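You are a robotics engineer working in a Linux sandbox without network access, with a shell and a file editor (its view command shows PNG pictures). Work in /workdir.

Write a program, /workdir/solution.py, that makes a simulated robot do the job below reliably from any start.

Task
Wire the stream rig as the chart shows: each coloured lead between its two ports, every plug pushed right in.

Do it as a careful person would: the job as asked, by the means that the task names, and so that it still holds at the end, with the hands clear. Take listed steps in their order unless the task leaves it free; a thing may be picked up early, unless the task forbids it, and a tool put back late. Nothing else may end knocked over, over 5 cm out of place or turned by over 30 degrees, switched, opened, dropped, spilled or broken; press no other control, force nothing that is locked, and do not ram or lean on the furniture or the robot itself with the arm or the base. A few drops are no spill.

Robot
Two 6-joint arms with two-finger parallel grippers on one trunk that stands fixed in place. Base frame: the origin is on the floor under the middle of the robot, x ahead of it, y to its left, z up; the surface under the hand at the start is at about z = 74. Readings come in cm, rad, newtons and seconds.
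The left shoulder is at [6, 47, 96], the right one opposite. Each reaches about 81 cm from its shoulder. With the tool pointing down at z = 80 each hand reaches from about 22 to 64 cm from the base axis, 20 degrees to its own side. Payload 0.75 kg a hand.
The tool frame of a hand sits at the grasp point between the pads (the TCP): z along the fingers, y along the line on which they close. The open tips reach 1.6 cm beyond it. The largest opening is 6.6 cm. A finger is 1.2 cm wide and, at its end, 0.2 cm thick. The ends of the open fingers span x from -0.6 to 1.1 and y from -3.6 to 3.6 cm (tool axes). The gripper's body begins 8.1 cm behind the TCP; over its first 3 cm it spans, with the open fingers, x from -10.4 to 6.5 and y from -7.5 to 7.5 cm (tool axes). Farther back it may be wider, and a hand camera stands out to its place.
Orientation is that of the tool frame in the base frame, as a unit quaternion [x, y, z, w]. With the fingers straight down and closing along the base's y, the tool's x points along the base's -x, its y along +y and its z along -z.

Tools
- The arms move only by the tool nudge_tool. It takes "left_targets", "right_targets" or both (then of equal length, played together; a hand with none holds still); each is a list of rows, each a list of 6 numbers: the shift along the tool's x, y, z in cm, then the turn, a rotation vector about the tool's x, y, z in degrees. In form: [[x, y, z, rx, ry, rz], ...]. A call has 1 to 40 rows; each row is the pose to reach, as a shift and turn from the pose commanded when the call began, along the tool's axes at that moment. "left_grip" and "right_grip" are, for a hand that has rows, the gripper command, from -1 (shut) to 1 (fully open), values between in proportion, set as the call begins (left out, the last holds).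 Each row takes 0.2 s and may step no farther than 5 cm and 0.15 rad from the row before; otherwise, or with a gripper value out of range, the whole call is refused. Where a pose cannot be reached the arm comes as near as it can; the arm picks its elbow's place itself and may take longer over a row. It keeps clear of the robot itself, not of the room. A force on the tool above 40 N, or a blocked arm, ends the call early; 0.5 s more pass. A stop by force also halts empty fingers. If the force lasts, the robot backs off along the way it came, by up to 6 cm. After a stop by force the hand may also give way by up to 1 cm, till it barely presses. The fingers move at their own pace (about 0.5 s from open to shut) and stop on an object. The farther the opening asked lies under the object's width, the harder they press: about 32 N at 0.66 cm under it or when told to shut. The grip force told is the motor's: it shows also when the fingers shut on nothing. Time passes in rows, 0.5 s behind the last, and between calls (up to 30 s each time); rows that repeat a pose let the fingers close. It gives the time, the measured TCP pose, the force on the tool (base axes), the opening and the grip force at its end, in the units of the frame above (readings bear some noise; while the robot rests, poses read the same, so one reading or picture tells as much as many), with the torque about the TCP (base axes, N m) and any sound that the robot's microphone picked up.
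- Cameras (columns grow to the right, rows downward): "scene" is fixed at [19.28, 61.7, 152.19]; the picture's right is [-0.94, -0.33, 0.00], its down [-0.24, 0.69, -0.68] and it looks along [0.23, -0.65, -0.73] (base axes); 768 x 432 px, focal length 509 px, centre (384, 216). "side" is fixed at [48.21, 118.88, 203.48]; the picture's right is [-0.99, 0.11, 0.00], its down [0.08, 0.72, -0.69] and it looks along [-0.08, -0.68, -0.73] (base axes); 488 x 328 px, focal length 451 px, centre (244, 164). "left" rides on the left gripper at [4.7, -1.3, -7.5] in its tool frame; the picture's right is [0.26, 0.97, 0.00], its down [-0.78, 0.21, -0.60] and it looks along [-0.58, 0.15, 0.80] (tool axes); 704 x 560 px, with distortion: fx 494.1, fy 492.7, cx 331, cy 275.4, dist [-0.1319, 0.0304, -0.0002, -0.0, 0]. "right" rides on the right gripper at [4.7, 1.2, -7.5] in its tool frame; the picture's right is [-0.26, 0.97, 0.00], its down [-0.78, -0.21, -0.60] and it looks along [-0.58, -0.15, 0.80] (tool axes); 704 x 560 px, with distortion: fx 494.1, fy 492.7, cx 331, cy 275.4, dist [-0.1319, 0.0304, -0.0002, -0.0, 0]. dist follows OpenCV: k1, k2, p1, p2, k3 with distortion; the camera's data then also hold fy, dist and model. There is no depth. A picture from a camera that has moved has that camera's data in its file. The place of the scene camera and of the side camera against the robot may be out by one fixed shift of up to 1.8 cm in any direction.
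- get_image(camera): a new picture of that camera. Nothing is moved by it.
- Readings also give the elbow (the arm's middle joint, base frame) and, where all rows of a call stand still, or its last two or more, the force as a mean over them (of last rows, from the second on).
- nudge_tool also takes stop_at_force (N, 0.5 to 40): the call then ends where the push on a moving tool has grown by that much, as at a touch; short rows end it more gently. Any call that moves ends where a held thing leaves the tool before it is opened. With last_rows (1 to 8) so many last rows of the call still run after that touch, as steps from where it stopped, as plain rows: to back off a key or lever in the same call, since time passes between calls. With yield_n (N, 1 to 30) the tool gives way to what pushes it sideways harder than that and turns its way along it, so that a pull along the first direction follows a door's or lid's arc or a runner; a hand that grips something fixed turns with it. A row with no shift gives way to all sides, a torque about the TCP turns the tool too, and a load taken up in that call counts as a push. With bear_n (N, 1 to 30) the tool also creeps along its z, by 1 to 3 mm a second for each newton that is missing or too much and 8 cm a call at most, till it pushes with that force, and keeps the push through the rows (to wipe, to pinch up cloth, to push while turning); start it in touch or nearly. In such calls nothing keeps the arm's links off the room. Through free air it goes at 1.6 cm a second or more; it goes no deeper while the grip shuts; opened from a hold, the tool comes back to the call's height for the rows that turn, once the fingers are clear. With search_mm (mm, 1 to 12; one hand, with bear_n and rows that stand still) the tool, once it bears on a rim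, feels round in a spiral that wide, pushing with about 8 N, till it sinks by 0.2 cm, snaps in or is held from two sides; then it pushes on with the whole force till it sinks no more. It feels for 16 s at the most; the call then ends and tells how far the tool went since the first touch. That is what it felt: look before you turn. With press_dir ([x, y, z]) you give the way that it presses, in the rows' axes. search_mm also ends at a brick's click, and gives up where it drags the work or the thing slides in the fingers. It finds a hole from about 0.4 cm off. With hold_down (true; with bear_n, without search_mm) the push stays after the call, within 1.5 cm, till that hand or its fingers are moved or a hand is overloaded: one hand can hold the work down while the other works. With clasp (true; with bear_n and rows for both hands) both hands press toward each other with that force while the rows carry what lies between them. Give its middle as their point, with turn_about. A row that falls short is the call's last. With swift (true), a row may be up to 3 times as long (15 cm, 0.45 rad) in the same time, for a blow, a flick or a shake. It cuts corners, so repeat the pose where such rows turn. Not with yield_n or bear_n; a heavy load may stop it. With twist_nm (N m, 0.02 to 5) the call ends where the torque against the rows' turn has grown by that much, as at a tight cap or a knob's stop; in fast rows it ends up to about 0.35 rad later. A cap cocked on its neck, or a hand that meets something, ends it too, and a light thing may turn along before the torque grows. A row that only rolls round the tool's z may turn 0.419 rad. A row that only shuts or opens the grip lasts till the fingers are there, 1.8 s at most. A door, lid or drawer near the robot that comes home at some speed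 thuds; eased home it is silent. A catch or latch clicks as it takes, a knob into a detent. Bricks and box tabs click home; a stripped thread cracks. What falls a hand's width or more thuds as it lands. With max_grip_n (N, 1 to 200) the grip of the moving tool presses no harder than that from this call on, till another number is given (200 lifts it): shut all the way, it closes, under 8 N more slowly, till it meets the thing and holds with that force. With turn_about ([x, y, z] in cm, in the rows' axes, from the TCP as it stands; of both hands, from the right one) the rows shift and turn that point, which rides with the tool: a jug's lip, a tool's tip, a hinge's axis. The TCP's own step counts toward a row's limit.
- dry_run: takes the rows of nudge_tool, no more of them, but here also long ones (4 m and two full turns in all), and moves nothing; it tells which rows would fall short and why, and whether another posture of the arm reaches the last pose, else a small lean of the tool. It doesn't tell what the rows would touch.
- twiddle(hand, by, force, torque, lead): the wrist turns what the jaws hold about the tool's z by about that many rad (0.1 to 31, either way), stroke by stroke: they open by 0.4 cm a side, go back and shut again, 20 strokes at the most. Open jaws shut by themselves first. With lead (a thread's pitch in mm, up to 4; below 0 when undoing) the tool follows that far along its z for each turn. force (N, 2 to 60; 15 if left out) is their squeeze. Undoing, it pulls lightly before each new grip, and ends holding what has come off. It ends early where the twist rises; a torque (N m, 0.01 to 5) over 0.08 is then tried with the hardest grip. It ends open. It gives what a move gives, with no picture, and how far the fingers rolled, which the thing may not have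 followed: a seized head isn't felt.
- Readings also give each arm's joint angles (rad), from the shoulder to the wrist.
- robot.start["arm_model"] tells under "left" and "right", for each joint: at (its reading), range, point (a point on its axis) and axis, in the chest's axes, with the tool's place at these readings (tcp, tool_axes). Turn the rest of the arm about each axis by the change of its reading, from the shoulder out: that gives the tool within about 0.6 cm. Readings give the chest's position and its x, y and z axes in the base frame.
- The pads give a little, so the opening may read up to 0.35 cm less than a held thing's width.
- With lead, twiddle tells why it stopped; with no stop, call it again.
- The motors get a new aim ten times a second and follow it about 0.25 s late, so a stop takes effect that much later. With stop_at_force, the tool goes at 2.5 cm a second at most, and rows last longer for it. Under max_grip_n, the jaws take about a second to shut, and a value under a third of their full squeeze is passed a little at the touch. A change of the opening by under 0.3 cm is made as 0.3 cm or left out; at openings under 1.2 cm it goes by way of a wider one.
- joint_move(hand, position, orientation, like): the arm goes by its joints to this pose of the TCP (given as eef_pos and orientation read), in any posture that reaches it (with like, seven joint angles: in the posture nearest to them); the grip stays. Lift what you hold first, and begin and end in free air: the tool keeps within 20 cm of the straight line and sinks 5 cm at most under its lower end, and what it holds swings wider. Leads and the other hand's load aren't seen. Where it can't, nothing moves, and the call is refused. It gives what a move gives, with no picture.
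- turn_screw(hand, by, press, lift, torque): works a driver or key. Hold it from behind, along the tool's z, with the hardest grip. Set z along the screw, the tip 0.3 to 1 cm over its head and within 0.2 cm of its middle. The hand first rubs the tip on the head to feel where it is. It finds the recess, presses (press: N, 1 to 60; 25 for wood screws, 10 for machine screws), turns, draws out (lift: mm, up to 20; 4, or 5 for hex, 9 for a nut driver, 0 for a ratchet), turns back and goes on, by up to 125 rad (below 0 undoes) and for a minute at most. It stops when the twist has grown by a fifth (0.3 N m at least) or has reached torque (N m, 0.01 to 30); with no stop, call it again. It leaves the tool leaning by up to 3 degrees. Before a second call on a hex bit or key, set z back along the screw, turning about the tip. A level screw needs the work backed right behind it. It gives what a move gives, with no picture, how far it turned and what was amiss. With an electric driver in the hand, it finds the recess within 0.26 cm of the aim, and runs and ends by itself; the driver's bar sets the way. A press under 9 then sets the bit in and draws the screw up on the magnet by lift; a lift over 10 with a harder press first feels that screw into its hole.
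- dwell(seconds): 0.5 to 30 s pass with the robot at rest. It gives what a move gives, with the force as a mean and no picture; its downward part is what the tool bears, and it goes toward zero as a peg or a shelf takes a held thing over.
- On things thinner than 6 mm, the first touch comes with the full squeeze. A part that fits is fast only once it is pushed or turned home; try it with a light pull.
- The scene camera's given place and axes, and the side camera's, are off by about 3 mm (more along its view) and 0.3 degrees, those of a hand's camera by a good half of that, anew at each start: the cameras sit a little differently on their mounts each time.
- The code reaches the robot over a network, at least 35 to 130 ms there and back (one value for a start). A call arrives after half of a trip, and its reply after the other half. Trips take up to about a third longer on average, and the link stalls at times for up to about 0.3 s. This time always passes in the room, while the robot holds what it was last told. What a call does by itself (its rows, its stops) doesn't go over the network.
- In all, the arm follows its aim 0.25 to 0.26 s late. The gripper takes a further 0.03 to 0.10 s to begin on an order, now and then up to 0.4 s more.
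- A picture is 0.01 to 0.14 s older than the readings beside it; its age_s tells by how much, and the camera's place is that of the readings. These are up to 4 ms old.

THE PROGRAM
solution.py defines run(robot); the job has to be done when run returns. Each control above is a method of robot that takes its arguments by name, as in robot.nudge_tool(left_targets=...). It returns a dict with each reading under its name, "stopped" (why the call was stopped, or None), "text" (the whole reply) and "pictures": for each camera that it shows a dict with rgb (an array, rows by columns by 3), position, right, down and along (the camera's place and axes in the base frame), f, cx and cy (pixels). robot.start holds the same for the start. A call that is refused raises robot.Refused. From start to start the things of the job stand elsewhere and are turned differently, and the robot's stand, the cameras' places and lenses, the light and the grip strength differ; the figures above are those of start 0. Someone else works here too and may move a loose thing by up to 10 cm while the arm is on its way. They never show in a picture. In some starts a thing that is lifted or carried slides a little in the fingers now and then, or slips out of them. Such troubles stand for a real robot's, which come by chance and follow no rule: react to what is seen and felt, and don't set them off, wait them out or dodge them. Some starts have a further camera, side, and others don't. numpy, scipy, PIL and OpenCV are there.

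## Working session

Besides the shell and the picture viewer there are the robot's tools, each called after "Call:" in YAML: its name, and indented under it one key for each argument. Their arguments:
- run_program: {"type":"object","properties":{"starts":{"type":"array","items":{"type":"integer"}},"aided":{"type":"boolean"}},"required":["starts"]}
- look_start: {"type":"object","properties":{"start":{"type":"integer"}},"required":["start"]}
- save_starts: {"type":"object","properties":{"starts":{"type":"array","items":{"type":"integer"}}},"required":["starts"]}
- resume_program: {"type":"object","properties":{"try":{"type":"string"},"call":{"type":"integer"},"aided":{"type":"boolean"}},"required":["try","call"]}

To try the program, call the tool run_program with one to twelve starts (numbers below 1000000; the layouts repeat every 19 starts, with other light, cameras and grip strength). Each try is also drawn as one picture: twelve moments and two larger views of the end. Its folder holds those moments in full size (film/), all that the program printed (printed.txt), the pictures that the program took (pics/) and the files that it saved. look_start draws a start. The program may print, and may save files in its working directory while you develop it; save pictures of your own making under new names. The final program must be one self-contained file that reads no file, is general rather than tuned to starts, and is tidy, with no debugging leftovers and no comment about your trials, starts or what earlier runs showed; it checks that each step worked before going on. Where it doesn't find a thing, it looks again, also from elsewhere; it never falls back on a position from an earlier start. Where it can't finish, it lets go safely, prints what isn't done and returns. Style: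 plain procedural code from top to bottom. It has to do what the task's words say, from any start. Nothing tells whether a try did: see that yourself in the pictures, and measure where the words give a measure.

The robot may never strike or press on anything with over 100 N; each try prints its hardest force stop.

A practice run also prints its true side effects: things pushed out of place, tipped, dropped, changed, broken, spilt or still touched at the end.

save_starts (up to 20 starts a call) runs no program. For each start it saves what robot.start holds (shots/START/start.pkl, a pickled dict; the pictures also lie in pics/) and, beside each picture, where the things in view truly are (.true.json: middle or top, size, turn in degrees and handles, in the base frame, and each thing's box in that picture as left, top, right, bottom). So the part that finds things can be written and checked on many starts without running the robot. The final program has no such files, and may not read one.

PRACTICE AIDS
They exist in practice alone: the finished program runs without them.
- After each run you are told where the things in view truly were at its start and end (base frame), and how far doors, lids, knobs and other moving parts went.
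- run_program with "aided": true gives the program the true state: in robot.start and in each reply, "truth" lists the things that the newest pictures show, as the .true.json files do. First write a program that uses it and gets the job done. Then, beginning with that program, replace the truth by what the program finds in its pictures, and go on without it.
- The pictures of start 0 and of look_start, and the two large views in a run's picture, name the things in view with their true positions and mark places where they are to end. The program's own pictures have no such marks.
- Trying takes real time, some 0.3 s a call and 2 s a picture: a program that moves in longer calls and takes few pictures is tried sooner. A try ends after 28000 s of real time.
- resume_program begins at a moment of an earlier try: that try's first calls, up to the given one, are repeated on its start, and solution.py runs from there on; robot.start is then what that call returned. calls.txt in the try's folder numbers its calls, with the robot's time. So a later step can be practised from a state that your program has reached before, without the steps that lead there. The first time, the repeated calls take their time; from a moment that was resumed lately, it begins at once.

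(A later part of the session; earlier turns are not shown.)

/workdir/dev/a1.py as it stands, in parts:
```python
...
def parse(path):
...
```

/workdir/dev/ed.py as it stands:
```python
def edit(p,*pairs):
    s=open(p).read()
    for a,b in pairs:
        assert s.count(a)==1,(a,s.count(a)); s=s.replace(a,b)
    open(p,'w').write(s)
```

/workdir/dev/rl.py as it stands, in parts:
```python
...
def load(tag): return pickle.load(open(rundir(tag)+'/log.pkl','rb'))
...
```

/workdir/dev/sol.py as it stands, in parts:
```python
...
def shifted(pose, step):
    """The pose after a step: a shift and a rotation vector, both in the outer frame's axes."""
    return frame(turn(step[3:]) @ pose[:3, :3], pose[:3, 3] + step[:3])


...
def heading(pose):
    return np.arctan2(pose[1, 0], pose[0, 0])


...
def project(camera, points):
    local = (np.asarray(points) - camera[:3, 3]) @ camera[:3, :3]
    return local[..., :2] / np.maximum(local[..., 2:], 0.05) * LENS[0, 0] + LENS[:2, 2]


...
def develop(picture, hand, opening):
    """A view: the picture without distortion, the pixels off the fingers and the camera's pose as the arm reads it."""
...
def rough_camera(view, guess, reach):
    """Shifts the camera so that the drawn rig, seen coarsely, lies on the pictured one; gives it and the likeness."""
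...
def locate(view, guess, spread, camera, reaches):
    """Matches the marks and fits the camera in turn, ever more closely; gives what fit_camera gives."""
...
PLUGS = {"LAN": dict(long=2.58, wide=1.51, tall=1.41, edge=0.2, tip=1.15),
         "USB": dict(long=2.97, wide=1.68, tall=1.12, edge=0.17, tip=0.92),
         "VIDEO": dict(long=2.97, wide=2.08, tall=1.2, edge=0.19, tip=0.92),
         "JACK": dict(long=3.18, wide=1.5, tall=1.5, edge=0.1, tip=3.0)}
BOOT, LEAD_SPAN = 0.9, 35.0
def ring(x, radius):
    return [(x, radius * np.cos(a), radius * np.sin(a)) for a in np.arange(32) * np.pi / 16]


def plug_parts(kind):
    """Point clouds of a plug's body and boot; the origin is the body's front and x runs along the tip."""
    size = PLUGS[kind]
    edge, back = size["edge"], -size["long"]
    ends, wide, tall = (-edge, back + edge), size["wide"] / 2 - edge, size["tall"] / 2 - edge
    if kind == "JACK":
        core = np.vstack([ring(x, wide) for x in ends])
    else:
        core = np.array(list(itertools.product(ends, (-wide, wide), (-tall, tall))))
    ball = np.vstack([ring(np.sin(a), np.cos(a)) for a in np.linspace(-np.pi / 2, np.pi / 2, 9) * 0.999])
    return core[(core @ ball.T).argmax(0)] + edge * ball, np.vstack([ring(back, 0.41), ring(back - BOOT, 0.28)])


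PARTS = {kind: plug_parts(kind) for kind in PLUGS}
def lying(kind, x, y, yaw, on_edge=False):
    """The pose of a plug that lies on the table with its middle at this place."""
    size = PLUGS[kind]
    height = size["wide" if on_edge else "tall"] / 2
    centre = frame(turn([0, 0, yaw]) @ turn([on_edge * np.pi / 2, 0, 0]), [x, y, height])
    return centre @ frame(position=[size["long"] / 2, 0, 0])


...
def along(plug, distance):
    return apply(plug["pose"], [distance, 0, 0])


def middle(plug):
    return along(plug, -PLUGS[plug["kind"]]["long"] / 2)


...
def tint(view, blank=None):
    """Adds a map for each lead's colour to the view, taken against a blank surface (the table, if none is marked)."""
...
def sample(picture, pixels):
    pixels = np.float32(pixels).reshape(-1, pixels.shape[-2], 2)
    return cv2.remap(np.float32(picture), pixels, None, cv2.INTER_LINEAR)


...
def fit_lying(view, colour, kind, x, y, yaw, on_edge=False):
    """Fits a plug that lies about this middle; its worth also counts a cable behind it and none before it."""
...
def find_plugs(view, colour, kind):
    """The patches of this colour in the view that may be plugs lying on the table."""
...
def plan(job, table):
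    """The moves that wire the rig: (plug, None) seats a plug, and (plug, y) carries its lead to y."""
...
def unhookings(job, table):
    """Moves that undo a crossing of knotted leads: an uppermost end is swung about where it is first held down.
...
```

```bash
cd /workdir && python3 - <<'E'
import ast,builtins,sys
src=open('solution.py').read(); t=ast.parse(src)
import symtable
top=symtable.symtable(src,'s','exec')
g={s.get_name() for s in top.get_symbols() if s.is_assigned() or s.is_imported() or s.is_namespace()}
used=set()
def walk(tb):
    for s in tb.get_symbols():
        if s.is_global() and s.is_referenced() or (tb is top and s.is_referenced()):
            used.add(s.get_name())
            if s.get_name() not in g and not hasattr(builtins,s.get_name()): print('UNDEF',tb.get_name(),s.get_name())
        if tb is not top and s.is_local() and not s.is_referenced() and s.get_name()!='_':
            # may be free in child
            def ref(c,n): return any((x.get_name()==n and x.is_referenced()) for x in c.get_symbols()) or any(ref(d,n) for d in c.get_children())
            if not any(ref(c,s.get_name()) for c in tb.get_children()): print('unused local',tb.get_name(),s.get_name())
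        if tb is not top and s.is_local() and s.get_name() in g: print('shadow',tb.get_name(),s.get_name())
    for c in tb.get_children(): walk(c)
walk(top)
print('unused globals',g-used)
import collections
print([n for n,c in collections.Counter(n.name for n in t.body if isinstance(n,ast.FunctionDef)).items() if c>1])
import re
print(sorted(set(re.findall(r'job\.(\w+)',src))))
E
```

```text
unused local genexpr .0
shadow draw_rig kind
shadow finger_mask hand
shadow develop hand
unused local match_marks wide
unused local match_marks tall
unused local match_marks up
shadow attitude yaw
shadow load_arm hand
shadow part hand
shadow read_pose hand
shadow angles_of hand
shadow tool_pose hand
shadow mount hand
shadow expected_camera hand
shadow calibrate hand
shadow study hand
unused local study reach
shadow look hand
shadow posture hand
unused local hand_points shares
shadow strain hand
shadow nudge hand
shadow grip hand
shadow drive hand
shadow angles_for hand
shadow go hand
shadow press hand
shadow creep hand
shadow settle hand
shadow swing hand
shadow travel hand
shadow park hand
shadow take_turn hand
unused local ring x
unused local ring radius
shadow plug_parts kind
shadow lying kind
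shadow lying yaw
unused local genexpr .0
unused local genexpr .0
shadow fit_plug kind
shadow fit_lying kind
shadow fit_lying yaw
shadow plug_pattern kind
shadow plug_pattern yaw
shadow find_plugs kind
shadow find_plugs yaw
unused local genexpr .0
unused local genexpr .0
shadow trace yaw
unused local cable_from stations
unused local genexpr .0
unused local genexpr .0
unused local crossings a_shown
unused local crossings b_shown
unused local describe_table seen
unused local genexpr .0
unused local genexpr .0
shadow shoulder hand
shadow reach_costs yaw
shadow reach_costs hand
unused local lift_costs job
shadow lift_costs hand
shadow seatings yaw
shadow carryings place
unused local genexpr .0
unused local best_states keep
unused local knots job
shadow unhookings yaw
shadow unhookings place
unused local genexpr .0
unused local genexpr .0
unused local genexpr .0
unused local read_chart ink
unused local read_chart unseen
unused local genexpr .0
shadow view_from hand
shadow find_bearings hand
unused local genexpr .0
shadow genexpr hand
unused local genexpr .0
unused local ports_of colour
shadow hold kind
shadow upright yaw
unused local genexpr .0
shadow choose_grip kind
shadow choose_grip hand
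unused local gap_at job
unused local gap_at reaches
unused local gap_at spread
shadow inspect hand
unused local genexpr .0
unused local genexpr .0
shadow survey hand
unused local forget spot
shadow find_again hand
shadow find_again kind
shadow let_go hand
shadow take_hold hand
shadow put_down place
shadow put_down hand
shadow spread_out hand
shadow spread_out yaw
shadow spread_out place
unused local other_leads colour
shadow resting_place kind
shadow resting_place yaw
shadow resting_place place
shadow see_held hand
shadow see_held kind
unused local genexpr .0
shadow line_up hand
shadow shove hand
shadow plug_in hand
shadow move_plug place
shadow move_plug hand
unused local ajar last
shadow push_again hand
shadow choose_pinch yaw
shadow choose_pinch hand
unused local genexpr .0
shadow take_cable hand
unused local carry_route y
unused local carry_route held
shadow tug hand
shadow handle place
shadow carry hand
shadow unhook place
shadow recover hand
shadow withdraw hand
shadow new_job hand
unused local genexpr .0
unused globals {'plug_parts', 'run'}
[]
['arms', 'blanks', 'carries', 'checked', 'doubt', 'errors', 'gaps', 'held', 'lag', 'laid', 'loose', 'misses', 'offers', 'pushed', 'reading', 'rescues', 'robot', 'searches', 'sightings', 'silent', 'slips', 'spreads', 'unhooked', 'wiring']
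```

```bash
cd /workdir/dev && cat > t_reg.py <<'E'
import sys,glob,pickle,time; sys.path.insert(0,'.')
import numpy as np, cv2
from types import SimpleNamespace
from collections import Counter, defaultdict
import sol as N, sol_before as O
print('front',abs(N.FRONT-O.FRONT).max(),'top',abs(N.TOP-O.TOP).max(),'marks',abs(N.MARKS-O.MARKS).max(), N.PORTS==O.PORTS)
for k in N.PARTS: print(k,[abs(a-b).max() for a,b in zip(N.PARTS[k],O.PARTS[k])])
d=sorted(glob.glob('/workdir/runs/036_start*'))[0]
L=pickle.load(open(d+'/log.pkl','rb'))
def view(M,e):
    pic=dict(e['pic'],rgb=cv2.imdecode(e['png'],1)); v=M.develop(pic,e['hand'],e['width']); v['camera']=e['camera']; return v
for k in (0,2,3,10,11,12,14):
    e=L[k]; res=[]
    for M in (N,O):
        v=view(M,e); g=M.shifted(e['camera'],np.r_[1,-1,.5,.01,0,.02])
        r=M.rough_camera(v,g,100); c=M.locate(v,g,np.diag([2]*3+[.03]*3)**2,r[0],(20,10,4))
        t=M.tint(v); f=[p for col,kind in (('red','USB'),('black','VIDEO'),('green','JACK'),('blue','LAN')) for p in M.find_plugs(t,col,kind)]
        res.append((r[0],r[1],c[0],t['leads'],np.array([p['pose'] for p in f]),np.array([p['worth'] for p in f])))
    print(k,e['tag'],[float(np.abs(np.array(a)-np.array(b)).max(initial=0)) if np.shape(a)==np.shape(b) else 'SHAPE' for a,b in zip(*res)],len(res[0][-1]))
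for d in sorted(glob.glob('/workdir/runs/036_start*'))[:5]:
    T=pickle.load(open(d+'/tables.pkl','rb'))
    for t in (T[0],T[len(T)//2]):
        out=[]
        for M in (N,O):
            job=SimpleNamespace(arms=t['arms'],errors=t['errors'],gaps=t['gaps'],misses=Counter(),carries=Counter(),offers=Counter(),unhooked=Counter())
            out.append(([(p['port'],y) for p,y in M.plan(job,SimpleNamespace(**t))],M.unhookings(job,SimpleNamespace(**t))[:3]))
        print(d[-12:],out[0][0]==out[1][0],out[0][1]==out[1][1],len(out[0][1]))
E
time python3 t_reg.py
```

```text
front 0.0 top 0.0 marks 0.0 True
LAN [np.float64(0.0), np.float64(0.0)]
USB [np.float64(0.0), np.float64(0.0)]
VIDEO [np.float64(0.0), np.float64(0.0)]
JACK [np.float64(0.0), np.float64(0.0)]
0 find_bearings/look [2.49450131661888e-08, 0.0, 1.4542695531361005e-05, 0.0, 0.20999439908904804, 0.10729509785312003] 11
2 find_bearings/view_from/look [5.590965201918152e-08, 0.0, 3.7854562933148372e-06, 0.0, 0.10185823529287319, 0.05912544230712907] 12
3 find_bearings/view_from/look [5.501969368992832e-08, 0.0, 2.6845943947861883e-06, 0.0, 1.043787628619011, 0.40103297585583464] 4
10 survey/look [3.244849011707629e-08, 0.0, 5.3829337431920976e-08, 0.0, 2.951016039346425, 0.05769230769230771] 10
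11 survey/look [1.725391207685334e-08, 0.0, 1.996856213715148e-05, 0.0, 0.39871189020469444, 0.16416254491984206] 8
12 move_plug/find_again/look [5.107337130993983e-08, 0.0, 1.3480243714170115e-05, 0.0, 1.0064606132446867, 0.05531899449909061] 4
14 survey/look [5.6029239914323625e-08, 0.0, 4.4563062076008464e-05, 0.0, 3.563111679298246, 0.1905657023838393] 9
/036_start57 True True 3
/036_start57 True True 0
/036_start59 True True 3
/036_start59 True True 0
/036_start61 True True 0
/036_start61 True True 0
/036_start64 True True 0
/036_start64 True True 0
/036_start67 True True 0
/036_start67 True True 0
real	0m40.637s
user	0m59.476s
sys	0m0.994s
```

```bash
cd /workdir/dev && python3 - <<'E'
import ast,difflib
def fs(p):
    s=open(p).read(); return {n.name:ast.get_source_segment(s,n) for n in ast.parse(s).body if isinstance(n,ast.FunctionDef)}
N,O=fs('sol.py'),fs('sol_before.py')
for k in ('outline','find_edges','fit_plug','fit_lying','plug_pattern','find_plugs'):
    print(O.get(k,'-- no '+k)); print()
E
```

```text
def outline(parts, eye):
    """Points along the outline of body and boot, as an eye at this pose in the plug's frame sees it, with their normals."""
    hulls = []
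    for cloud in parts:
        pixels = np.float32(project(eye, cloud))
        order = cv2.convexHull(pixels, returnPoints=False)[:, 0]
        hulls.append((cloud[np.r_[order, order[0]]], pixels[np.r_[order, order[0]]]))
    points, normals = [], []
    for (cloud, pixels), count in zip(hulls, (90, 36)):
        way = np.r_[0, np.cumsum(np.linalg.norm(np.diff(pixels, axis=0), axis=1))]
        stations = (np.arange(count) + 0.5) / count * way[-1]
        along = np.diff(pixels, axis=0)[np.searchsorted(way, stations) - 1]
        normal = along[:, ::-1] * [1, -1] / np.linalg.norm(along, axis=1)[:, None]
        spots = np.transpose([np.interp(stations, way, column) for column in cloud.T])
        probes = project(eye, spots) + 2.5 * normal
        clear = [all(cv2.pointPolygonTest(other, tuple(probe), True) < -1 for _, other in hulls) for probe in probes]
        points.append(spots[clear])
        normals.append(normal[clear])
    return np.vstack(points), np.vstack(normals)

def find_edges(view, cover, pixels, normals, reach):
    """How far out along each normal the colour ends, how sharply, and whether the fingers leave that place in sight."""
    steps = np.arange(-reach - 3, reach + 4)
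    lines = pixels[:, None] + normals[:, None] * steps[:, None]
    profile, free = sample(cover, lines), sample(view["clear"], lines) > 0.99
    windows = np.lib.stride_tricks.sliding_window_view
    drops = windows(profile, 7, 1) @ np.array([1, 1, 1, 0, -1, -1, -1]) / 3 * windows(free, 7, 1).all(2)
    best = (drops * (1 - 0.3 * abs(steps[3:-3]) / reach))[:, 1:-1].argmax(1) + 1
    a, b, c = (drops[np.arange(len(best)), best + k] for k in (-1, 0, 1))
    fine = np.clip((a - c) / np.minimum(2 * (a - 2 * b + c), -1e-6), -0.5, 0.5)
    return best - reach + fine, b, free[:, reach:reach + 7].all(1)

def fit_plug(view, colour, kind, guess, spread, reaches=(14, 8, 5, 4)):
    """Lays the plug's outline on the coloured patch; gives the pose, the share of the outline that matched and the doubt."""
    stiffness, pose, cover = np.linalg.inv(spread), guess, view[colour]
    for reach in reaches:
        points, normals = outline(PARTS[kind], inverse(pose) @ view["camera"])
        pixels = project(view["camera"], apply(pose, points))
        offsets, sharpness, seen = find_edges(view, cover, pixels, normals, reach)
        edges = pixels + normals * offsets[:, None]
        for tolerance in (reach, reach / 2, reach / 3):
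            spots = apply(pose, points)
            now = project(view["camera"], spots)
            misses = ((edges - now) * normals).sum(1)
            outward = ((project(view["camera"], spots + 1e-4 * np.eye(3)[:, None]) - now) * normals).sum(2).T / 1e-4
            slopes = np.c_[outward, np.cross(spots - pose[:3, 3], outward)]
            weights = seen * (sharpness > 0.35) / (1 + (misses / tolerance) ** 2) ** 2 / 2.0 ** 2
            pull = slopes.T @ (weights * misses) - stiffness @ step_between(guess, pose)
            pose = shifted(pose, np.linalg.solve(slopes.T @ (slopes * weights[:, None]) + stiffness, pull))
    matched = seen & (sharpness > 0.35) & (abs(misses) < 1.8)
    rim = pixels - 1.5 * normals
    seen &= matched | (sample(view["leads"], rim)[0] < sample(cover, rim)[0] + 0.5)
    return {"colour": colour, "kind": kind, "pose": pose, "match": matched.sum() / max(seen.sum(), 1), "seen": seen.mean()}

def fit_lying(view, colour, kind, x, y, yaw, on_edge=False):
    """Fits a plug that lies about this middle; its worth also counts a cable behind it and none before it."""
    half, axes = PLUGS[kind]["long"] / 2, np.kron(np.eye(2), turn([0, 0, yaw]))
    guess = lying(kind, x, y, yaw, on_edge)
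    near = np.linalg.norm(guess[:3, 3] - view["camera"][:3, 3]) < 30
    fit = fit_plug(view, colour, kind, guess, axes @ np.diag([1.0, 1.0, 0.1, 0.05, 0.05, 0.3]) ** 2 @ axes.T, (14, 8, 5, 4) if near else (7, 4, 4))
    spots = [along(fit, distance) for distance in np.r_[1.2, 1.4, 1.6, -2 * half - np.array([0.6, 1.0, 1.4]), -half + np.array([-1, 0, 1])]]
    before, behind, body = (sample(view[colour], project(view["camera"], spots)) * (np.array(spots)[:, 0] < -1)).reshape(3, 3).mean(1)
    return fit | {"worth": fit["match"] * min(1, fit["seen"] / 0.7) + 0.2 * (behind - before + body - 2) - 0.08 * on_edge}

-- no plug_pattern

def find_plugs(view, colour, kind):
    """The patches of this colour in the view that may be plugs lying on the table."""
    size = PLUGS[kind]
    x, y = np.meshgrid(np.arange(-32, 3, 0.2), np.arange(-50, 50, 0.2), indexing="ij")
    pixels = project(view["camera"], np.dstack([x, y, np.full(x.shape, size["tall"] / 2)]))
    top = sample(np.clip(2 * view[colour] - 0.2, 0, 1) * view["clear"], pixels) * (x < 0) * (x > -29) * (abs(y) < 46)
    rows, columns = np.nonzero(cv2.blur(top, (7, 7)) > 0.5)
    if not len(rows):
        return []
    area = np.s_[max(0, rows.min() - 25):rows.max() + 25, max(0, columns.min() - 25):columns.max() + 25]
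    x, y, top = x[area], y[area], top[area]
    u, v = np.meshgrid(*[np.arange(-20, 21) * 0.2] * 2, indexing="ij")
    yaws, scores = np.arange(24) * np.pi / 12, []
    for yaw in yaws:
        ahead, across = u * np.cos(yaw) + v * np.sin(yaw), abs(v * np.cos(yaw) - u * np.sin(yaw))
        beyond = np.maximum(abs(ahead) - size["long"] / 2, across - size["wide"] / 2)
        rear = (ahead < 0) & (ahead > -size["long"] / 2 - 1.8)
        body, boot, around = beyond < 0, rear & (across < 0.3) & (beyond > 0), (beyond > 0.3) & (beyond < 1) & ~(rear & (across < 0.6))
        kernel = 0.8 * body / body.sum() + 0.2 * boot / boot.sum() - around / around.sum()
        scores.append(cv2.filter2D(top, -1, np.float32(kernel), borderType=cv2.BORDER_CONSTANT))
    best, found = np.max(scores, 0), []
    for _ in range(5):
        spot = np.unravel_index(best.argmax(), best.shape)
        if best[spot] < 0.5:
            break
        yaw, fits = yaws[np.argmax([score[spot] for score in scores])], []
        for flip, on_edge in ((0, False), (np.pi, False), (0, True), (np.pi, True))[:2 if kind == "JACK" else 4]:
            if all(fit["worth"] < 0.88 for fit in fits):
                fits.append(fit_lying(view, colour, kind, x[spot], y[spot], yaw + flip, on_edge))
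        found.append(max(fits, key=lambda fit: fit["worth"]))
        best[np.hypot(x - x[spot], y - y[spot]) < 1.9] = 0
    return found
```

```bash
cd /workdir/dev && cat > t_reg2.py <<'E'
import sys,glob,pickle,time; sys.path.insert(0,'.')
import numpy as np, cv2
import sol as N, sol_before as O
np.set_printoptions(precision=3,suppress=True,linewidth=200)
d=sorted(glob.glob('/workdir/runs/036_start*'))[0]
L=pickle.load(open(d+'/log.pkl','rb'))
def view(M,e):
    pic=dict(e['pic'],rgb=cv2.imdecode(e['png'],1)); v=M.develop(pic,e['hand'],e['width']); v['camera']=e['camera']; return M.tint(v)
print([abs(N.lying('USB',-10,3,.4,e)-O.lying('USB',-10,3,.4,e)).max() for e in (False,True)])
for k in (10,11,14):
    a,b=view(N,L[k]),view(O,L[k])
    print({key:float(abs(np.float32(a[key])-np.float32(b[key])).max()) for key in a if key in b and key!='hand'})
    for col,kind in (('red','USB'),('black','VIDEO'),('green','JACK'),('blue','LAN')):
        for p,q in zip(N.find_plugs(a,col,kind),O.find_plugs(b,col,kind)):
            print(k,col,'%.3f %.3f'%(p['worth'],q['worth']),N.middle(p),O.middle(q),'%.2f %.2f'%(N.heading(p['pose']),N.heading(q['pose'])))
E
python3 t_reg2.py
```

```text
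[np.float64(0.0), np.float64(0.0)]
{'rgb': 0.0, 'grey': 0.0, 'free': 0.0, 'clear': 0.0, 'read': 0.0, 'camera': 0.0, 'red': 0.0, 'orange': 0.0, 'yellow': 0.0, 'green': 0.0, 'blue': 0.0, 'purple': 0.0, 'black': 0.0, 'leads': 0.0, 'dark': 0.0}
10 red 0.929 0.986 [-3.167  9.876  0.545] [-3.167  9.876  0.545] 0.51 0.51
10 red 0.927 0.984 [-5.416 14.595  0.546] [-5.416 14.595  0.546] 0.49 0.49
10 red 0.317 0.339 [-6.236 14.181  0.834] [-6.105 14.151  0.832] -2.36 0.44
10 red 0.246 0.267 [-4.115  9.361  0.841] [-4.459  9.012  0.84 ] -2.29 -2.27
10 black 0.878 0.916 [-12.977  13.884   0.613] [-12.98   13.882   0.614] 0.53 0.53
10 black 0.893 0.930 [-11.271   9.354   0.617] [-11.268   9.356   0.615] 0.69 0.69
10 blue 0.930 0.988 [-6.441 20.654  0.684] [-6.441 20.654  0.684] -0.20 -0.20
10 blue 0.932 0.989 [-5.391 25.792  0.684] [-5.391 25.792  0.684] -0.19 -0.19
10 blue 0.392 0.423 [-7.496 20.872  0.746] [-7.496 20.872  0.746] -0.20 -0.20
10 blue 0.324 0.351 [-6.973 25.822  0.707] [-6.562 26.021  0.749] -2.96 -0.18
{'rgb': 0.0, 'grey': 0.0, 'free': 0.0, 'clear': 0.0, 'read': 0.0, 'camera': 0.0, 'red': 0.0, 'orange': 0.0, 'yellow': 0.0, 'green': 0.0, 'blue': 0.0, 'purple': 0.0, 'black': 0.0, 'leads': 0.0, 'dark': 0.0}
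11 red 0.670 0.693 [-3.253 10.145  0.55 ] [-3.228 10.161  0.552] 0.58 0.58
11 red 0.368 0.406 [-4.644  9.287  0.562] [-4.414  9.452  0.566] 0.59 0.61
11 black 0.530 0.513 [-11.239   9.451   0.607] [-11.246   9.445   0.604] 0.66 0.66
11 green 0.908 0.975 [-20.068 -33.08    0.745] [-20.068 -33.08    0.745] -0.53 -0.53
11 green 0.916 0.973 [-17.475 -28.594   0.74 ] [-17.477 -28.593   0.742] -0.53 -0.53
11 green 0.379 0.543 [-18.671 -27.884   0.739] [-18.273 -28.125   0.739] -0.55 -0.54
11 green 0.293 0.425 [-21.404 -32.289   0.739] [-21.233 -32.39    0.739] -0.54 -0.54
11 green 0.286 0.349 [-26.639 -23.627   0.751] [-26.949 -23.521   0.752] 2.84 2.85
{'rgb': 0.0, 'grey': 0.0, 'free': 0.0, 'clear': 0.0, 'read': 0.0, 'camera': 0.0, 'red': 0.0, 'orange': 0.0, 'yellow': 0.0, 'green': 0.0, 'blue': 0.0, 'purple': 0.0, 'black': 0.0, 'leads': 0.0, 'dark': 0.0}
14 red 0.751 0.785 [-3.219 10.157  0.55 ] [-3.213 10.163  0.552] 0.60 0.60
14 red 0.232 0.310 [-5.141  9.278  0.557] [-4.314  9.133  0.855] -2.97 0.54
14 black 0.286 0.280 [-11.623   9.621   1.04 ] [-12.057   9.846   0.605] 0.42 -2.95
14 black 0.171 0.097 [-13.18    9.547   0.594] [-13.467   9.172   1.037] -3.14 -3.12
14 green 0.913 0.980 [-20.066 -33.079   0.744] [-20.066 -33.079   0.744] -0.52 -0.52
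14 green 0.917 0.974 [-17.469 -28.6     0.738] [-17.468 -28.601   0.737] -0.53 -0.53
14 green 0.377 0.568 [-18.662 -27.891   0.739] [-18.25  -28.14    0.739] -0.55 -0.54
14 green 0.228 0.362 [-21.532 -32.214   0.739] [-21.313 -32.346   0.739] -0.54 -0.54
14 green 0.228 0.254 [-27.303 -23.326   0.754] [-27.303 -23.326   0.754] 2.87 2.87
```

```bash
cd /workdir/dev && python3 - <<'E'
import ast,difflib
def fs(p):
    s=open(p).read(); return {n.name:ast.get_source_segment(s,n) for n in ast.parse(s).body if isinstance(n,ast.FunctionDef)}
N,O=fs('sol.py'),fs('sol_before.py')
for k in ('along','sample','project','middle','tail'):
    print(O.get(k,'-- no '+k)); print(N[k]); print()
E
grep -n "^def along\|^def fit_lying\|^def sample" sol.py sol_before.py
```

```text
def along(plug, distance):
    return apply(plug["pose"], [distance, 0, 0])
def along(plug, distance):
    return apply(plug["pose"], [distance, 0, 0])

def sample(picture, pixels, outside=0):
    pixels = np.float32(pixels).reshape(-1, pixels.shape[-2], 2)
    return cv2.remap(np.float32(picture), pixels, None, cv2.INTER_LINEAR, borderValue=outside)
def sample(picture, pixels):
    pixels = np.float32(pixels).reshape(-1, pixels.shape[-2], 2)
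    return cv2.remap(np.float32(picture), pixels, None, cv2.INTER_LINEAR)

def project(camera, points):
    local = (np.asarray(points) - camera[:3, 3]) @ camera[:3, :3]
    return local[..., :2] / np.maximum(local[..., 2:], 0.05) * LENS[0, 0] + LENS[:2, 2]
def project(camera, points):
    local = (np.asarray(points) - camera[:3, 3]) @ camera[:3, :3]
    return local[..., :2] / np.maximum(local[..., 2:], 0.05) * LENS[0, 0] + LENS[:2, 2]

def middle(plug):
    return along(plug, -PLUGS[plug["kind"]]["long"] / 2)
def middle(plug):
    return along(plug, -PLUGS[plug["kind"]]["long"] / 2)

def tail(plug):
    return along(plug, -PLUGS[plug["kind"]]["long"] - BOOT)
def tail(plug):
    return along(plug, -PLUGS[plug["kind"]]["long"] - BOOT)

sol.py:661:def along(plug, distance):
sol.py:720:def sample(picture, pixels):
sol.py:783:def fit_lying(view, colour, kind, x, y, yaw, on_edge=False):
sol_before.py:629:def sample(picture, pixels, outside=0):
sol_before.py:698:def along(plug, distance):
sol_before.py:710:def fit_lying(view, colour, kind, x, y, yaw, on_edge=False):
```

```bash
cd /workdir/dev && sed -n 783,795p sol.py && sed -n 710,720p sol_before.py && cat >> t_reg2.py <<'E'
a=view(N,L[11])
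for M in (N,O):
    f=M.fit_lying(a,'green','JACK',-20.068,-33.08,-.53); print(f['match'],f['seen'],f['worth'])
    long=M.PLUGS['JACK']['long']
    st=np.r_[1.2, 1.4, 1.6, -long - np.array([0.6, 1.0, 1.4]), -long / 2 + np.array([-1, 0, 1])]
    print(M.PLUGS['JACK'],M.sample(a['green'],M.project(a['camera'],[M.along(f,s) for s in st])))
E
python3 t_reg2.py | tail -4
```

```text
def fit_lying(view, colour, kind, x, y, yaw, on_edge=False):
    """Fits a plug that lies about this middle; its worth also counts a cable behind it and none before it."""
    long, axes = PLUGS[kind]["long"], np.kron(np.eye(2), turn([0, 0, yaw]))
    guess, spread = lying(kind, x, y, yaw, on_edge), axes @ np.diag([1.0, 1.0, 0.1, 0.05, 0.05, 0.3]) ** 2 @ axes.T
    near = np.linalg.norm(guess[:3, 3] - view["camera"][:3, 3]) < 30
    fit = fit_plug(view, colour, kind, guess, spread, (14, 8, 5, 4) if near else (7, 4, 4))
    stations = np.r_[1.2, 1.4, 1.6, -long - np.array([0.6, 1.0, 1.4]), -long / 2 + np.array([-1, 0, 1])]
    spots = np.array([along(fit, station) for station in stations])
    covered = sample(view[colour], project(view["camera"], spots)) * (spots[:, 0] < -1)
    before, behind, body = covered.reshape(3, 3).mean(1)
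    worth = fit["match"] * min(1, fit["seen"] / 0.7) + 0.2 * (behind - before + body - 2) - 0.08 * on_edge
    return fit | {"worth": worth}

def fit_lying(view, colour, kind, x, y, yaw, on_edge=False):
    """Fits a plug that lies about this middle; its worth also counts a cable behind it and none before it."""
    half, axes = PLUGS[kind]["long"] / 2, np.kron(np.eye(2), turn([0, 0, yaw]))
    guess = lying(kind, x, y, yaw, on_edge)
    near = np.linalg.norm(guess[:3, 3] - view["camera"][:3, 3]) < 30
    fit = fit_plug(view, colour, kind, guess, axes @ np.diag([1.0, 1.0, 0.1, 0.05, 0.05, 0.3]) ** 2 @ axes.T, (14, 8, 5, 4) if near else (7, 4, 4))
    spots = [along(fit, distance) for distance in np.r_[1.2, 1.4, 1.6, -2 * half - np.array([0.6, 1.0, 1.4]), -half + np.array([-1, 0, 1])]]
    before, behind, body = (sample(view[colour], project(view["camera"], spots)) * (np.array(spots)[:, 0] < -1)).reshape(3, 3).mean(1)
    return fit | {"worth": fit["match"] * min(1, fit["seen"] / 0.7) + 0.2 * (behind - before + body - 2) - 0.08 * on_edge}


0.9333333333333333 1.0 0.9082356297721466
{'long': 3.18, 'wide': 1.5, 'tall': 1.5, 'edge': 0.1, 'tip': 3.0} [[0.    0.    0.    0.956 0.856 0.931 0.958 0.955 0.967]]
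1.0 1.0 0.9749022964388132
{'long': 3.18, 'wide': 1.5, 'tall': 1.5, 'edge': 0.1, 'tip': 3.0} [[0.    0.    0.    0.956 0.856 0.931 0.958 0.955 0.967]]
```

```bash
cd /workdir/dev && python3 - <<'E'
import ast,difflib
def fs(p):
    s=open(p).read(); out={}
    for n in ast.parse(s).body:
        if isinstance(n,ast.FunctionDef):
            if ast.get_docstring(n): n.body=n.body[1:]
            out[n.name]=ast.unparse(n)
    return out
N,O=fs('sol.py'),fs('sol_before.py')
for k in ('outline','find_edges','fit_plug','plug_parts','ring'):
    print(k,*[l for l in difflib.unified_diff(O.get(k,'').split('\n'),N[k].split('\n'),n=0,lineterm='') if l[:2] not in('--','++','@@')],sep='\n')
E
grep -n "^PARTS\|^BOOT" sol.py sol_before.py
```

```text
outline
-        along = np.diff(pixels, axis=0)[np.searchsorted(way, stations) - 1]
-        normal = along[:, ::-1] * [1, -1] / np.linalg.norm(along, axis=1)[:, None]
+        sides = np.diff(pixels, axis=0)[np.searchsorted(way, stations) - 1]
+        normal = sides[:, ::-1] * [1, -1] / np.linalg.norm(sides, axis=1)[:, None]
find_edges
fit_plug
-def fit_plug(view, colour, kind, guess, spread, reaches=(14, 8, 5, 4)):
-    stiffness, pose, cover = (np.linalg.inv(spread), guess, view[colour])
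+def fit_plug(view, colour, kind, guess, spread, reaches):
+    stiffness, pose, cover, camera = (np.linalg.inv(spread), guess, view[colour], view['camera'])
-        points, normals = outline(PARTS[kind], inverse(pose) @ view['camera'])
-        pixels = project(view['camera'], apply(pose, points))
+        points, normals = outline(PARTS[kind], inverse(pose) @ camera)
+        pixels = project(camera, apply(pose, points))
-            now = project(view['camera'], spots)
+            now = project(camera, spots)
-            outward = ((project(view['camera'], spots + 0.0001 * np.eye(3)[:, None]) - now) * normals).sum(2).T / 0.0001
+            outward = ((project(camera, spots + 0.0001 * np.eye(3)[:, None]) - now) * normals).sum(2).T / 0.0001
-    return {'colour': colour, 'kind': kind, 'pose': pose, 'match': matched.sum() / max(seen.sum(), 1), 'seen': seen.mean()}
+    match = matched.sum() / max(seen.sum(), 1)
+    return {'colour': colour, 'kind': kind, 'pose': pose, 'match': match, 'seen': seen.mean()}
plug_parts
-    ends = (-edge, back + edge)
+    ends, wide, tall = ((-edge, back + edge), size['wide'] / 2 - edge, size['tall'] / 2 - edge)
-        core = np.vstack([ring(x, size['wide'] / 2 - edge) for x in ends])
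+        core = np.vstack([ring(x, wide) for x in ends])
-        core = np.array([(x, y * (size['wide'] / 2 - edge), z * (size['tall'] / 2 - edge)) for x in ends for y in (-1, 1) for z in (-1, 1)])
+        core = np.array(list(itertools.product(ends, (-wide, wide), (-tall, tall))))
-    end = back - BOOT
-    return (core[(core @ ball.T).argmax(0)] + edge * ball, np.vstack([ring(back, 0.41), ring(end, 0.28)]), np.vstack([ring(end + 0.1, 0.28), ring(end - 0.6, 0.4)]))
+    return (core[(core @ ball.T).argmax(0)] + edge * ball, np.vstack([ring(back, 0.41), ring(back - BOOT, 0.28)]))
ring
sol.py:625:BOOT, LEAD_SPAN = 0.9, 35.0
sol.py:645:PARTS = {kind: plug_parts(kind) for kind in PLUGS}
sol_before.py:560:BOOT, LEAD_SPAN = 0.9, 35.0
sol_before.py:582:PARTS = {kind: plug_parts(kind) for kind in PLUGS}
```

```bash
cd /workdir && PYTHONPATH=dev python3 - <<'E'
from ed import edit
edit('src/3_plug.py',('''"""Point clouds of a plug's body and boot; the origin is the body's front and x runs along the tip."""''','''"""Point clouds of a plug's body, boot and first bit of cable; x runs from the body's front along the tip."""'''),
("""    return core[(core @ ball.T).argmax(0)] + edge * ball, np.vstack([ring(back, 0.41), ring(back - BOOT, 0.28)])
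""","""    body, end = core[(core @ ball.T).argmax(0)] + edge * ball, back - BOOT
    return body, np.vstack([ring(back, 0.41), ring(end, 0.28)]), np.vstack([ring(end + 0.1, 0.28), ring(end - 0.6, 0.4)])
"""))
E
./build.sh final; cd dev; cat > fdiff.py <<'E'
import ast,difflib,sys
def fs(p):
    s=open(p).read(); out={'_top':''}
    for n in ast.parse(s).body:
        if isinstance(n,ast.FunctionDef):
            if ast.get_docstring(n): n.body=n.body[1:]
            out[n.name]=ast.unparse(n)
        elif isinstance(n,ast.Assign): out['_top']+=ast.unparse(n)+'\n'
    out['_top']='\n'.join(sorted(out['_top'].split('\n')))
    return out
N,O=fs('sol.py'),fs('sol_before.py')
names=list(dict.fromkeys(list(N)+list(O)))
a,b=names.index(sys.argv[1]),(names.index(sys.argv[2]) if len(sys.argv)>2 else None)
for k in names[a:b]:
    d=[l[0]+l[1:].strip() for l in difflib.unified_diff(O.get(k,'').split('\n'),N.get(k,'').split('\n'),n=0,lineterm='') if l[:2] not in('--','++','@@')]
    if d: print('##',k,*d,sep='\n')
E
python3 fdiff.py turn overhang | cut -c1-330
```

```text
##
write
+sheet, height = (sheet[::-1], (len(sheet) - 1) / TEXELS - 0.3 - height)
-stamp(sheet, np.float32(canvas.crop(canvas.getbbox())) / 255, middles[-1], height, ink * cap, 1.03 * cap, colour)
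+shape = np.float32(canvas.crop(canvas.getbbox())) / 255
+stamp(sheet, shape, middles[-1], height, ink * cap, 1.03 * cap, colour)
##
draw_rig
-marks += [(4.54, m, TOP_Z, 0.9, 1.0) for m in mirrored(top, name, y, 4.54, name_width, ink)]
+marks += [(4.54, m, TOP_Z, 0.9, 1.0) for m in write(top, name, y, 4.54, name_width, ink)]
-marks += [(0, m, PORT_Z + 2.067, 0.6, 0.68) for m in mirrored(front, label, at, PORT_Z + 2.067, size, ink)]
-marks += [(1.155, m, TOP_Z, 0.6, 0.7) for m in mirrored(top, label, at, 1.155, size, ink)]
+marks += [(0, m, PORT_Z + 2.067, 0.6, 0.68) for m in write(front, label, at, PORT_Z + 2.067, size, ink)]
+marks += [(1.155, m, TOP_Z, 0.6, 0.7) for m in write(top, label, at, 1.155, size, ink)]
##
rays_through
-
+def rays_through(columns, rows):
+across, down = np.meshgrid((columns - LENS[0, 2]) / LENS[0, 0], (rows - LENS[1, 2]) / LENS[0, 0])
+return np.float32(np.dstack([across, down, np.ones(across.shape)]))
##
render_rig
-along, across = (points[..., 2 - axis], points[..., 1])
-inside = (along > 0) & (along < span) & (abs(across) < RIG_WIDTH / 2)
+up, across = (points[..., 2 - axis], points[..., 1])
+inside = (up > 0) & (up < span) & (abs(across) < RIG_WIDTH / 2)
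-picture[inside] = cv2.remap(soft, (40 - across) * TEXELS, (along + 0.3) * TEXELS, cv2.INTER_LINEAR)[inside]
+picture[inside] = cv2.remap(soft, (40 - across) * TEXELS, (up + 0.3) * TEXELS, cv2.INTER_LINEAR)[inside]
##
finger_mask
-for side in (-1, 1):
-for part in (FINGER, KNUCKLE):
-outline = project(MOUNT[hand], (part + [0, opening / 2, 0]) * [1, side, 1])
-cv2.fillPoly(mask, [cv2.convexHull(np.int32(np.round(outline)))], 1)
+for side, corners in itertools.product((-1, 1), (FINGER, KNUCKLE)):
+pixels = project(MOUNT[hand], (corners + [0, opening / 2, 0]) * [1, side, 1])
+cv2.fillPoly(mask, [cv2.convexHull(np.int32(np.round(pixels)))], 1)
##
develop
-return {'rgb': rgb, 'grey': cv2.GaussianBlur(rgb.mean(2), (0, 0), 0.7), 'hand': hand, 'opening': opening, 'free': inside & ~finger_mask(hand, opening, 9), 'clear': inside & ~finger_mask(hand, opening, 6), 'read': frame(axes, picture['position'])}
+return {'rgb': rgb, 'grey': cv2.GaussianBlur(rgb.mean(2), (0, 0), 0.7), 'hand': hand, 'free': inside & ~finger_mask(hand, opening, 9), 'clear': inside & ~finger_mask(hand, opening, 6), 'read': frame(axes, picture['position'])}
##
colour_features
-
+def colour_features(rgb):
+log = np.log(np.maximum(rgb, 0) + 12)
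+return [log.mean(2), 3 * (log[..., 0] - log[..., 2]), 5 * (log[..., 1] - log.mean(2))]
##
slide
-
+def slide(large, small):
+return cv2.matchTemplate(np.float32(large), np.float32(small), cv2.TM_CCORR)
##
rough_camera
-pad = reach // 5
-rays = np.dstack([*np.meshgrid((np.arange(-pad, 160 + pad) * 5 + 2 - 380) / 494, (np.arange(-pad, 124 + pad) * 5 + 2 - 310) / 494)])
-rays = np.float32(np.dstack([rays, np.ones(rays.shape[:2])]))
-
-def features(rgb):
-log = np.log(np.maximum(rgb, 0) + 12)
-return [log.mean(2), 3 * (log[..., 0] - log[..., 2]), 5 * (log[..., 1] - log.mean(2))]
-
-def slide(a, b):
-return cv2.matchTemplate(np.float32(a), np.float32(b), cv2.TM_CCORR)
+pad, (tall, wide) = (reach // 5, free.shape)
+rays = rays_through(np.arange(-pad, wide + pad) * 5 + 2, np.arange(-pad, tall + pad) * 5 + 2)
-for a, b in zip(features(drawn), features(small)):
+for a, b in zip(colour_features(drawn), colour_features(small)):
-middle = np.mean(np.nonzero(seen[row:row + 124, column:column + 160] & free), 1)[::-1] * 5
-ray = np.r_[(middle + shift - LENS[:2, 2]) / 494, 1]
-points = plane_points(guess, 0, 1.0, np.float32(ray[None]))
-depth = np.linalg.norm(points[0] - guess[:3, 3]) / np.linalg.norm(ray)
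-return (shifted(guess, np.r_[guess[:3, :3] @ np.r_[shift / 494 * depth, 0], 0, 0, 0]), scores.max())
+centre = np.mean(np.nonzero(seen[row:row + tall, column:column + wide] & free), 1)[::-1] * 5
+ray = rays_through(*centre + shift)[0]
+depth = np.linalg.norm(plane_points(guess, 0, 1.0, ray) - guess[:3, 3]) / np.linalg.norm(ray)
+return (shifted(guess, np.r_[guess[:3, :3] @ np.r_[shift / LENS[0, 0] * depth, 0], 0, 0, 0]), scores.max())
##
locate
-def locate(view, guess, spread, camera=None, reaches=(14, 5)):
-camera = guess if camera is None else camera
+def locate(view, guess, spread, camera, reaches):
-camera, evidence, misses = fit_camera(guess, spread, camera, points, pixels, np.geomspace(2 * reach, max(1.5, reach / 4), 8))
+tolerances = np.geomspace(2 * reach, max(1.5, reach / 4), 8)
+camera, evidence, misses = fit_camera(guess, spread, camera, points, pixels, tolerances)
##
expected_camera
-axes, slopes = (to_rig[:3, :3] @ motion[3:], np.zeros((6, 28)))
+axes, slopes = (to_rig[:3, :3] @ motion[3:], np.zeros((6, len(PRIOR))))
-swing = np.cross(axes.T, camera[:3, 3] - apply(to_rig, points)).T
-slopes[:, part(hand)] = np.c_[np.vstack([swing, axes]), np.kron(np.eye(2), camera[:3, :3])]
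+sweep = np.cross(axes.T, camera[:3, 3] - apply(to_rig, points)).T
+slopes[:, part(hand)] = np.c_[np.vstack([sweep, axes]), np.kron(np.eye(2), camera[:3, :3])]
##
study
-camera, evidence, misses = locate(view, guess, 4 * spread, reaches=(10, 4))
+camera, evidence, misses = locate(view, guess, 4 * spread, guess, (10, 4))
-rough = max((rough_camera(view, guess @ frame(turn([0, 0, twist])), reach) for twist in twists), key=lambda found: found[1])
-camera, evidence, misses = locate(view, guess, 4 * spread, rough[0], (20, 10, 4))
-view['marks'] = int((misses < 1).sum())
-view['sure'] = view['marks'] >= (3 if vague < 0.02 else 15) and view['marks'] > 0.6 * len(misses)
-view['camera'] = camera if view['sure'] else guess
-view['guess'] = guess
-if view['sure']:
-job.sightings.append((hand, angles, carried, camera, evidence @ np.linalg.inv(np.eye(6) + JITTER @ evidence)))
-calibrate(job, 4 if vague > 0.02 else 1)
-return view
+options = [rough_camera(view, guess @ frame(turn([0, 0, twist])), reach) for twist in twists]
+rough, _ = max(options, key=lambda option: option[1])
+camera, evidence, misses = locate(view, guess, 4 * spread, rough, (20, 10, 4))
+marks = (misses < 1).sum()
+if marks < (3 if vague < 0.02 else 15) or marks <= 0.6 * len(misses):
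+return view | {'camera': guess}
+job.sightings.append((hand, angles, carried, camera, evidence @ np.linalg.inv(np.eye(6) + JITTER @ evidence)))
+calibrate(job, 4 if vague > 0.02 else 1)
+return view | {'camera': camera}
##
posture
-swing = np.arctan2(abs(wrist[1]), wrist[0])
-seed = np.array([swing, 0.3, 1.8, 0, 1.0, swing])
+bearing = np.arctan2(abs(wrist[1]), wrist[0])
+seed = np.array([bearing, 0.3, 1.8, 0, 1.0, bearing])
##
hand_points
-finger = np.vstack([FINGER[a] + shares * (FINGER[b] - FINGER[a]) for a, b in ((1, 0), (1, 5), (2, 4))]) + [0, opening / 2, 0]
-half = np.vstack([finger, HAND_BODY])
+finger = np.vstack([FINGER[a] + shares * (FINGER[b] - FINGER[a]) for a, b in ((1, 0), (1, 5), (2, 4))])
+half = np.vstack([finger + [0, opening / 2, 0], HAND_BODY])
##
strain
-def strain(job, hand, goal, opening, margin=0.25):
-if clearance(goal, opening) < margin:
+def strain(job, hand, goal, opening):
+if clearance(goal, opening) < 0.25:
##
nudge
-options[f'{hand}_grip'] = float(np.clip(opening / 3.3 - 1, -1, 1))
+options[f'{hand}_grip'] = float(np.clip(2 * opening / WIDE_OPEN - 1, -1, 1))
##
drive
-return nudge(job, hand, [(np.r_[shift, np.degrees(spin)] * k / count).tolist() for k in range(1, count + 1)], opening)
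+rows = [(np.r_[shift, np.degrees(spin)] * k / count).tolist() for k in range(1, count + 1)]
+return nudge(job, hand, rows, opening)
##
settle
-def settle(job, hand, goal, tolerance=0.15, tries=4, pace=3.0, opening=None):
+def settle(job, hand, goal, tolerance, tries, pace, opening=None):
##
park
-travel(job, hand, goal, 6.6)
+travel(job, hand, goal, WIDE_OPEN)
##
plug_parts
-ends = (-edge, back + edge)
+ends, wide, tall = ((-edge, back + edge), size['wide'] / 2 - edge, size['tall'] / 2 - edge)
-core = np.vstack([ring(x, size['wide'] / 2 - edge) for x in ends])
+core = np.vstack([ring(x, wide) for x in ends])
-core = np.array([(x, y * (size['wide'] / 2 - edge), z * (size['tall'] / 2 - edge)) for x in ends for y in (-1, 1) for z in (-1, 1)])
+core = np.array(list(itertools.product(ends, (-wide, wide), (-tall, tall))))
-end = back - BOOT
-return (core[(core @ ball.T).argmax(0)] + edge * ball, np.vstack([ring(back, 0.41), ring(end, 0.28)]), np.vstack([ring(end + 0.1, 0.28), ring(end - 0.6, 0.4)]))
+body, end = (core[(core @ ball.T).argmax(0)] + edge * ball, back - BOOT)
+return (body, np.vstack([ring(back, 0.41), ring(end, 0.28)]), np.vstack([ring(end + 0.1, 0.28), ring(end - 0.6, 0.4)]))
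##
lying
-centre = frame(turn([0, 0, yaw]) @ turn([on_edge * np.pi / 2, 0, 0]), [x, y, size['wide' if on_edge else 'tall'] / 2])
+height = size['wide' if on_edge else 'tall'] / 2
+centre = frame(turn([0, 0, yaw]) @ turn([on_edge * np.pi / 2, 0, 0]), [x, y, height])
##
tint
-hsv = cv2.split(cv2.cvtColor(np.float32(cv2.GaussianBlur(np.maximum(view['rgb'], 0), (0, 0), 0.8) / white), cv2.COLOR_RGB2HSV))
+balanced = np.float32(cv2.GaussianBlur(np.maximum(view['rgb'], 0), (0, 0), 0.8) / white)
+hsv = cv2.split(cv2.cvtColor(balanced, cv2.COLOR_RGB2HSV))
-return view | covers | {'leads': np.max(list(covers.values()), 0), 'dark': np.uint8((hsv[2] < 0.34) & (hsv[1] < 0.2))}
+dark = np.uint8((hsv[2] < 0.34) & (hsv[1] < 0.2))
+return view | covers | {'leads': np.max(list(covers.values()), 0), 'dark': dark}
##
silhouette
-corners = apply(plug['pose'], np.vstack(PARTS[plug['kind']][:2]) * [1, scale, scale])
+corners = apply(plug['pose'], np.vstack(PARTS[plug['kind']]) * [1, scale, scale])
##
obstacles
-own = silhouette(view, plug)
-deep = cv2.dilate(cv2.erode(view['dark'], np.ones((3, 3), np.uint8)), np.ones((9, 9), np.uint8)) & (own | ~silhouette(view, plug, 1.6))
+deep = cv2.dilate(cv2.erode(view['dark'], np.ones((3, 3), np.uint8)), np.ones((9, 9), np.uint8))
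+deep &= silhouette(view, plug) | ~silhouette(view, plug, 1.6)
-found = np.any([covers[colour] > 0.5 for colour in colours], 0) & (plane_points(view['camera'], 2, 0)[..., 0] < -0.7)
+found = np.any([covers[colour] > 0.5 for colour in colours], 0)
+found &= plane_points(view['camera'], 2, 0)[..., 0] < -0.7
##
sample
-def sample(picture, pixels, outside=0):
+def sample(picture, pixels):
-return cv2.remap(np.float32(picture), pixels, None, cv2.INTER_LINEAR, borderValue=outside)
+return cv2.remap(np.float32(picture), pixels, None, cv2.INTER_LINEAR)
##
outline
-along = np.diff(pixels, axis=0)[np.searchsorted(way, stations) - 1]
-normal = along[:, ::-1] * [1, -1] / np.linalg.norm(along, axis=1)[:, None]
+sides = np.diff(pixels, axis=0)[np.searchsorted(way, stations) - 1]
+normal = sides[:, ::-1] * [1, -1] / np.linalg.norm(sides, axis=1)[:, None]
##
fit_plug
-def fit_plug(view, colour, kind, guess, spread, reaches=(14, 8, 5, 4)):
-stiffness, pose, cover = (np.linalg.inv(spread), guess, view[colour])
+def fit_plug(view, colour, kind, guess, spread, reaches):
+stiffness, pose, cover, camera = (np.linalg.inv(spread), guess, view[colour], view['camera'])
-points, normals = outline(PARTS[kind], inverse(pose) @ view['camera'])
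-pixels = project(view['camera'], apply(pose, points))
+points, normals = outline(PARTS[kind], inverse(pose) @ camera)
+pixels = project(camera, apply(pose, points))
-now = project(view['camera'], spots)
+now = project(camera, spots)
-outward = ((project(view['camera'], spots + 0.0001 * np.eye(3)[:, None]) - now) * normals).sum(2).T / 0.0001
+outward = ((project(camera, spots + 0.0001 * np.eye(3)[:, None]) - now) * normals).sum(2).T / 0.0001
-return {'colour': colour, 'kind': kind, 'pose': pose, 'match': matched.sum() / max(seen.sum(), 1), 'seen': seen.mean()}
+match = matched.sum() / max(seen.sum(), 1)
+return {'colour': colour, 'kind': kind, 'pose': pose, 'match': match, 'seen': seen.mean()}
##
fit_lying
-half, axes = (PLUGS[kind]['long'] / 2, np.kron(np.eye(2), turn([0, 0, yaw])))
-guess = lying(kind, x, y, yaw, on_edge)
+long, axes = (PLUGS[kind]['long'], np.kron(np.eye(2), turn([0, 0, yaw])))
+guess, spread = (lying(kind, x, y, yaw, on_edge), axes @ np.diag([1.0, 1.0, 0.1, 0.05, 0.05, 0.3]) ** 2 @ axes.T)
-fit = fit_plug(view, colour, kind, guess, axes @ np.diag([1.0, 1.0, 0.1, 0.05, 0.05, 0.3]) ** 2 @ axes.T, (14, 8, 5, 4) if near else (7, 4, 4))
-spots = [along(fit, distance) for distance in np.r_[1.2, 1.4, 1.6, -2 * half - np.array([0.6, 1.0, 1.4]), -half + np.array([-1, 0, 1])]]
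-before, behind, body = (sample(view[colour], project(view['camera'], spots)) * (np.array(spots)[:, 0] < -1)).reshape(3, 3).mean(1)
-return fit | {'worth': fit['match'] * min(1, fit['seen'] / 0.7) + 0.2 * (behind - before + body - 2) - 0.08 * on_edge}
+fit = fit_plug(view, colour, kind, guess, spread, (14, 8, 5, 4) if near else (7, 4, 4))
+stations = np.r_[1.2, 1.4, 1.6, -long - np.array([0.6, 1.0, 1.4]), -long / 2 + np.array([-1, 0, 1])]
+spots = np.array([along(fit, station) for station in stations])
+covered = sample(view[colour], project(view['camera'], spots)) * (spots[:, 0] < -1)
+before, behind, body = covered.reshape(3, 3).mean(1)
+worth = fit['match'] * min(1, fit['seen'] / 0.7) + 0.2 * (behind - before + body - 2) - 0.08 * on_edge
+return fit | {'worth': worth}
##
plug_pattern
-
+def plug_pattern(kind, yaw):
+long, wide = (PLUGS[kind]['long'] / 2, PLUGS[kind]['wide'] / 2)
+u, v = np.meshgrid(*[np.arange(-20, 21) * 0.2] * 2, indexing='ij')
+ahead, across = (u * np.cos(yaw) + v * np.sin(yaw), abs(v * np.cos(yaw) - u * np.sin(yaw)))
+beyond = np.maximum(abs(ahead) - long, across - wide)
+rear = (ahead < 0) & (ahead > -long - 1.8)
+body, boot = (beyond < 0, rear & (across < 0.3) & (beyond > 0))
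+around = (beyond > 0.3) & (beyond < 1) & ~(rear & (across < 0.6))
+return np.float32(0.8 * body / body.sum() + 0.2 * boot / boot.sum() - around / around.sum())
##
find_plugs
-size = PLUGS[kind]
-pixels = project(view['camera'], np.dstack([x, y, np.full(x.shape, size['tall'] / 2)]))
+pixels = project(view['camera'], np.dstack([x, y, np.full(x.shape, PLUGS[kind]['tall'] / 2)]))
-u, v = np.meshgrid(*[np.arange(-20, 21) * 0.2] * 2, indexing='ij')
-yaws, scores = (np.arange(24) * np.pi / 12, [])
-for yaw in yaws:
-ahead, across = (u * np.cos(yaw) + v * np.sin(yaw), abs(v * np.cos(yaw) - u * np.sin(yaw)))
-beyond = np.maximum(abs(ahead) - size['long'] / 2, across - size['wide'] / 2)
-rear = (ahead < 0) & (ahead > -size['long'] / 2 - 1.8)
-body, boot, around = (beyond < 0, rear & (across < 0.3) & (beyond > 0), (beyond > 0.3) & (beyond < 1) & ~(rear & (across < 0.6)))
-kernel = 0.8 * body / body.sum() + 0.2 * boot / boot.sum() - around / around.sum()
-scores.append(cv2.filter2D(top, -1, np.float32(kernel), borderType=cv2.BORDER_CONSTANT))
+yaws = np.arange(24) * np.pi / 12
+scores = [cv2.filter2D(top, -1, plug_pattern(kind, yaw), borderType=cv2.BORDER_CONSTANT) for yaw in yaws]
##
best_plugs
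-if fit['worth'] > 0.5 and all((1.3 < np.linalg.norm((middle(fit) - middle(other))[:2]) < LEAD_SPAN for other in kept)):
+spans = [np.linalg.norm((middle(fit) - middle(other))[:2]) for other in kept]
+if fit['worth'] > 0.5 and all((1.3 < span < LEAD_SPAN for span in spans)):
```

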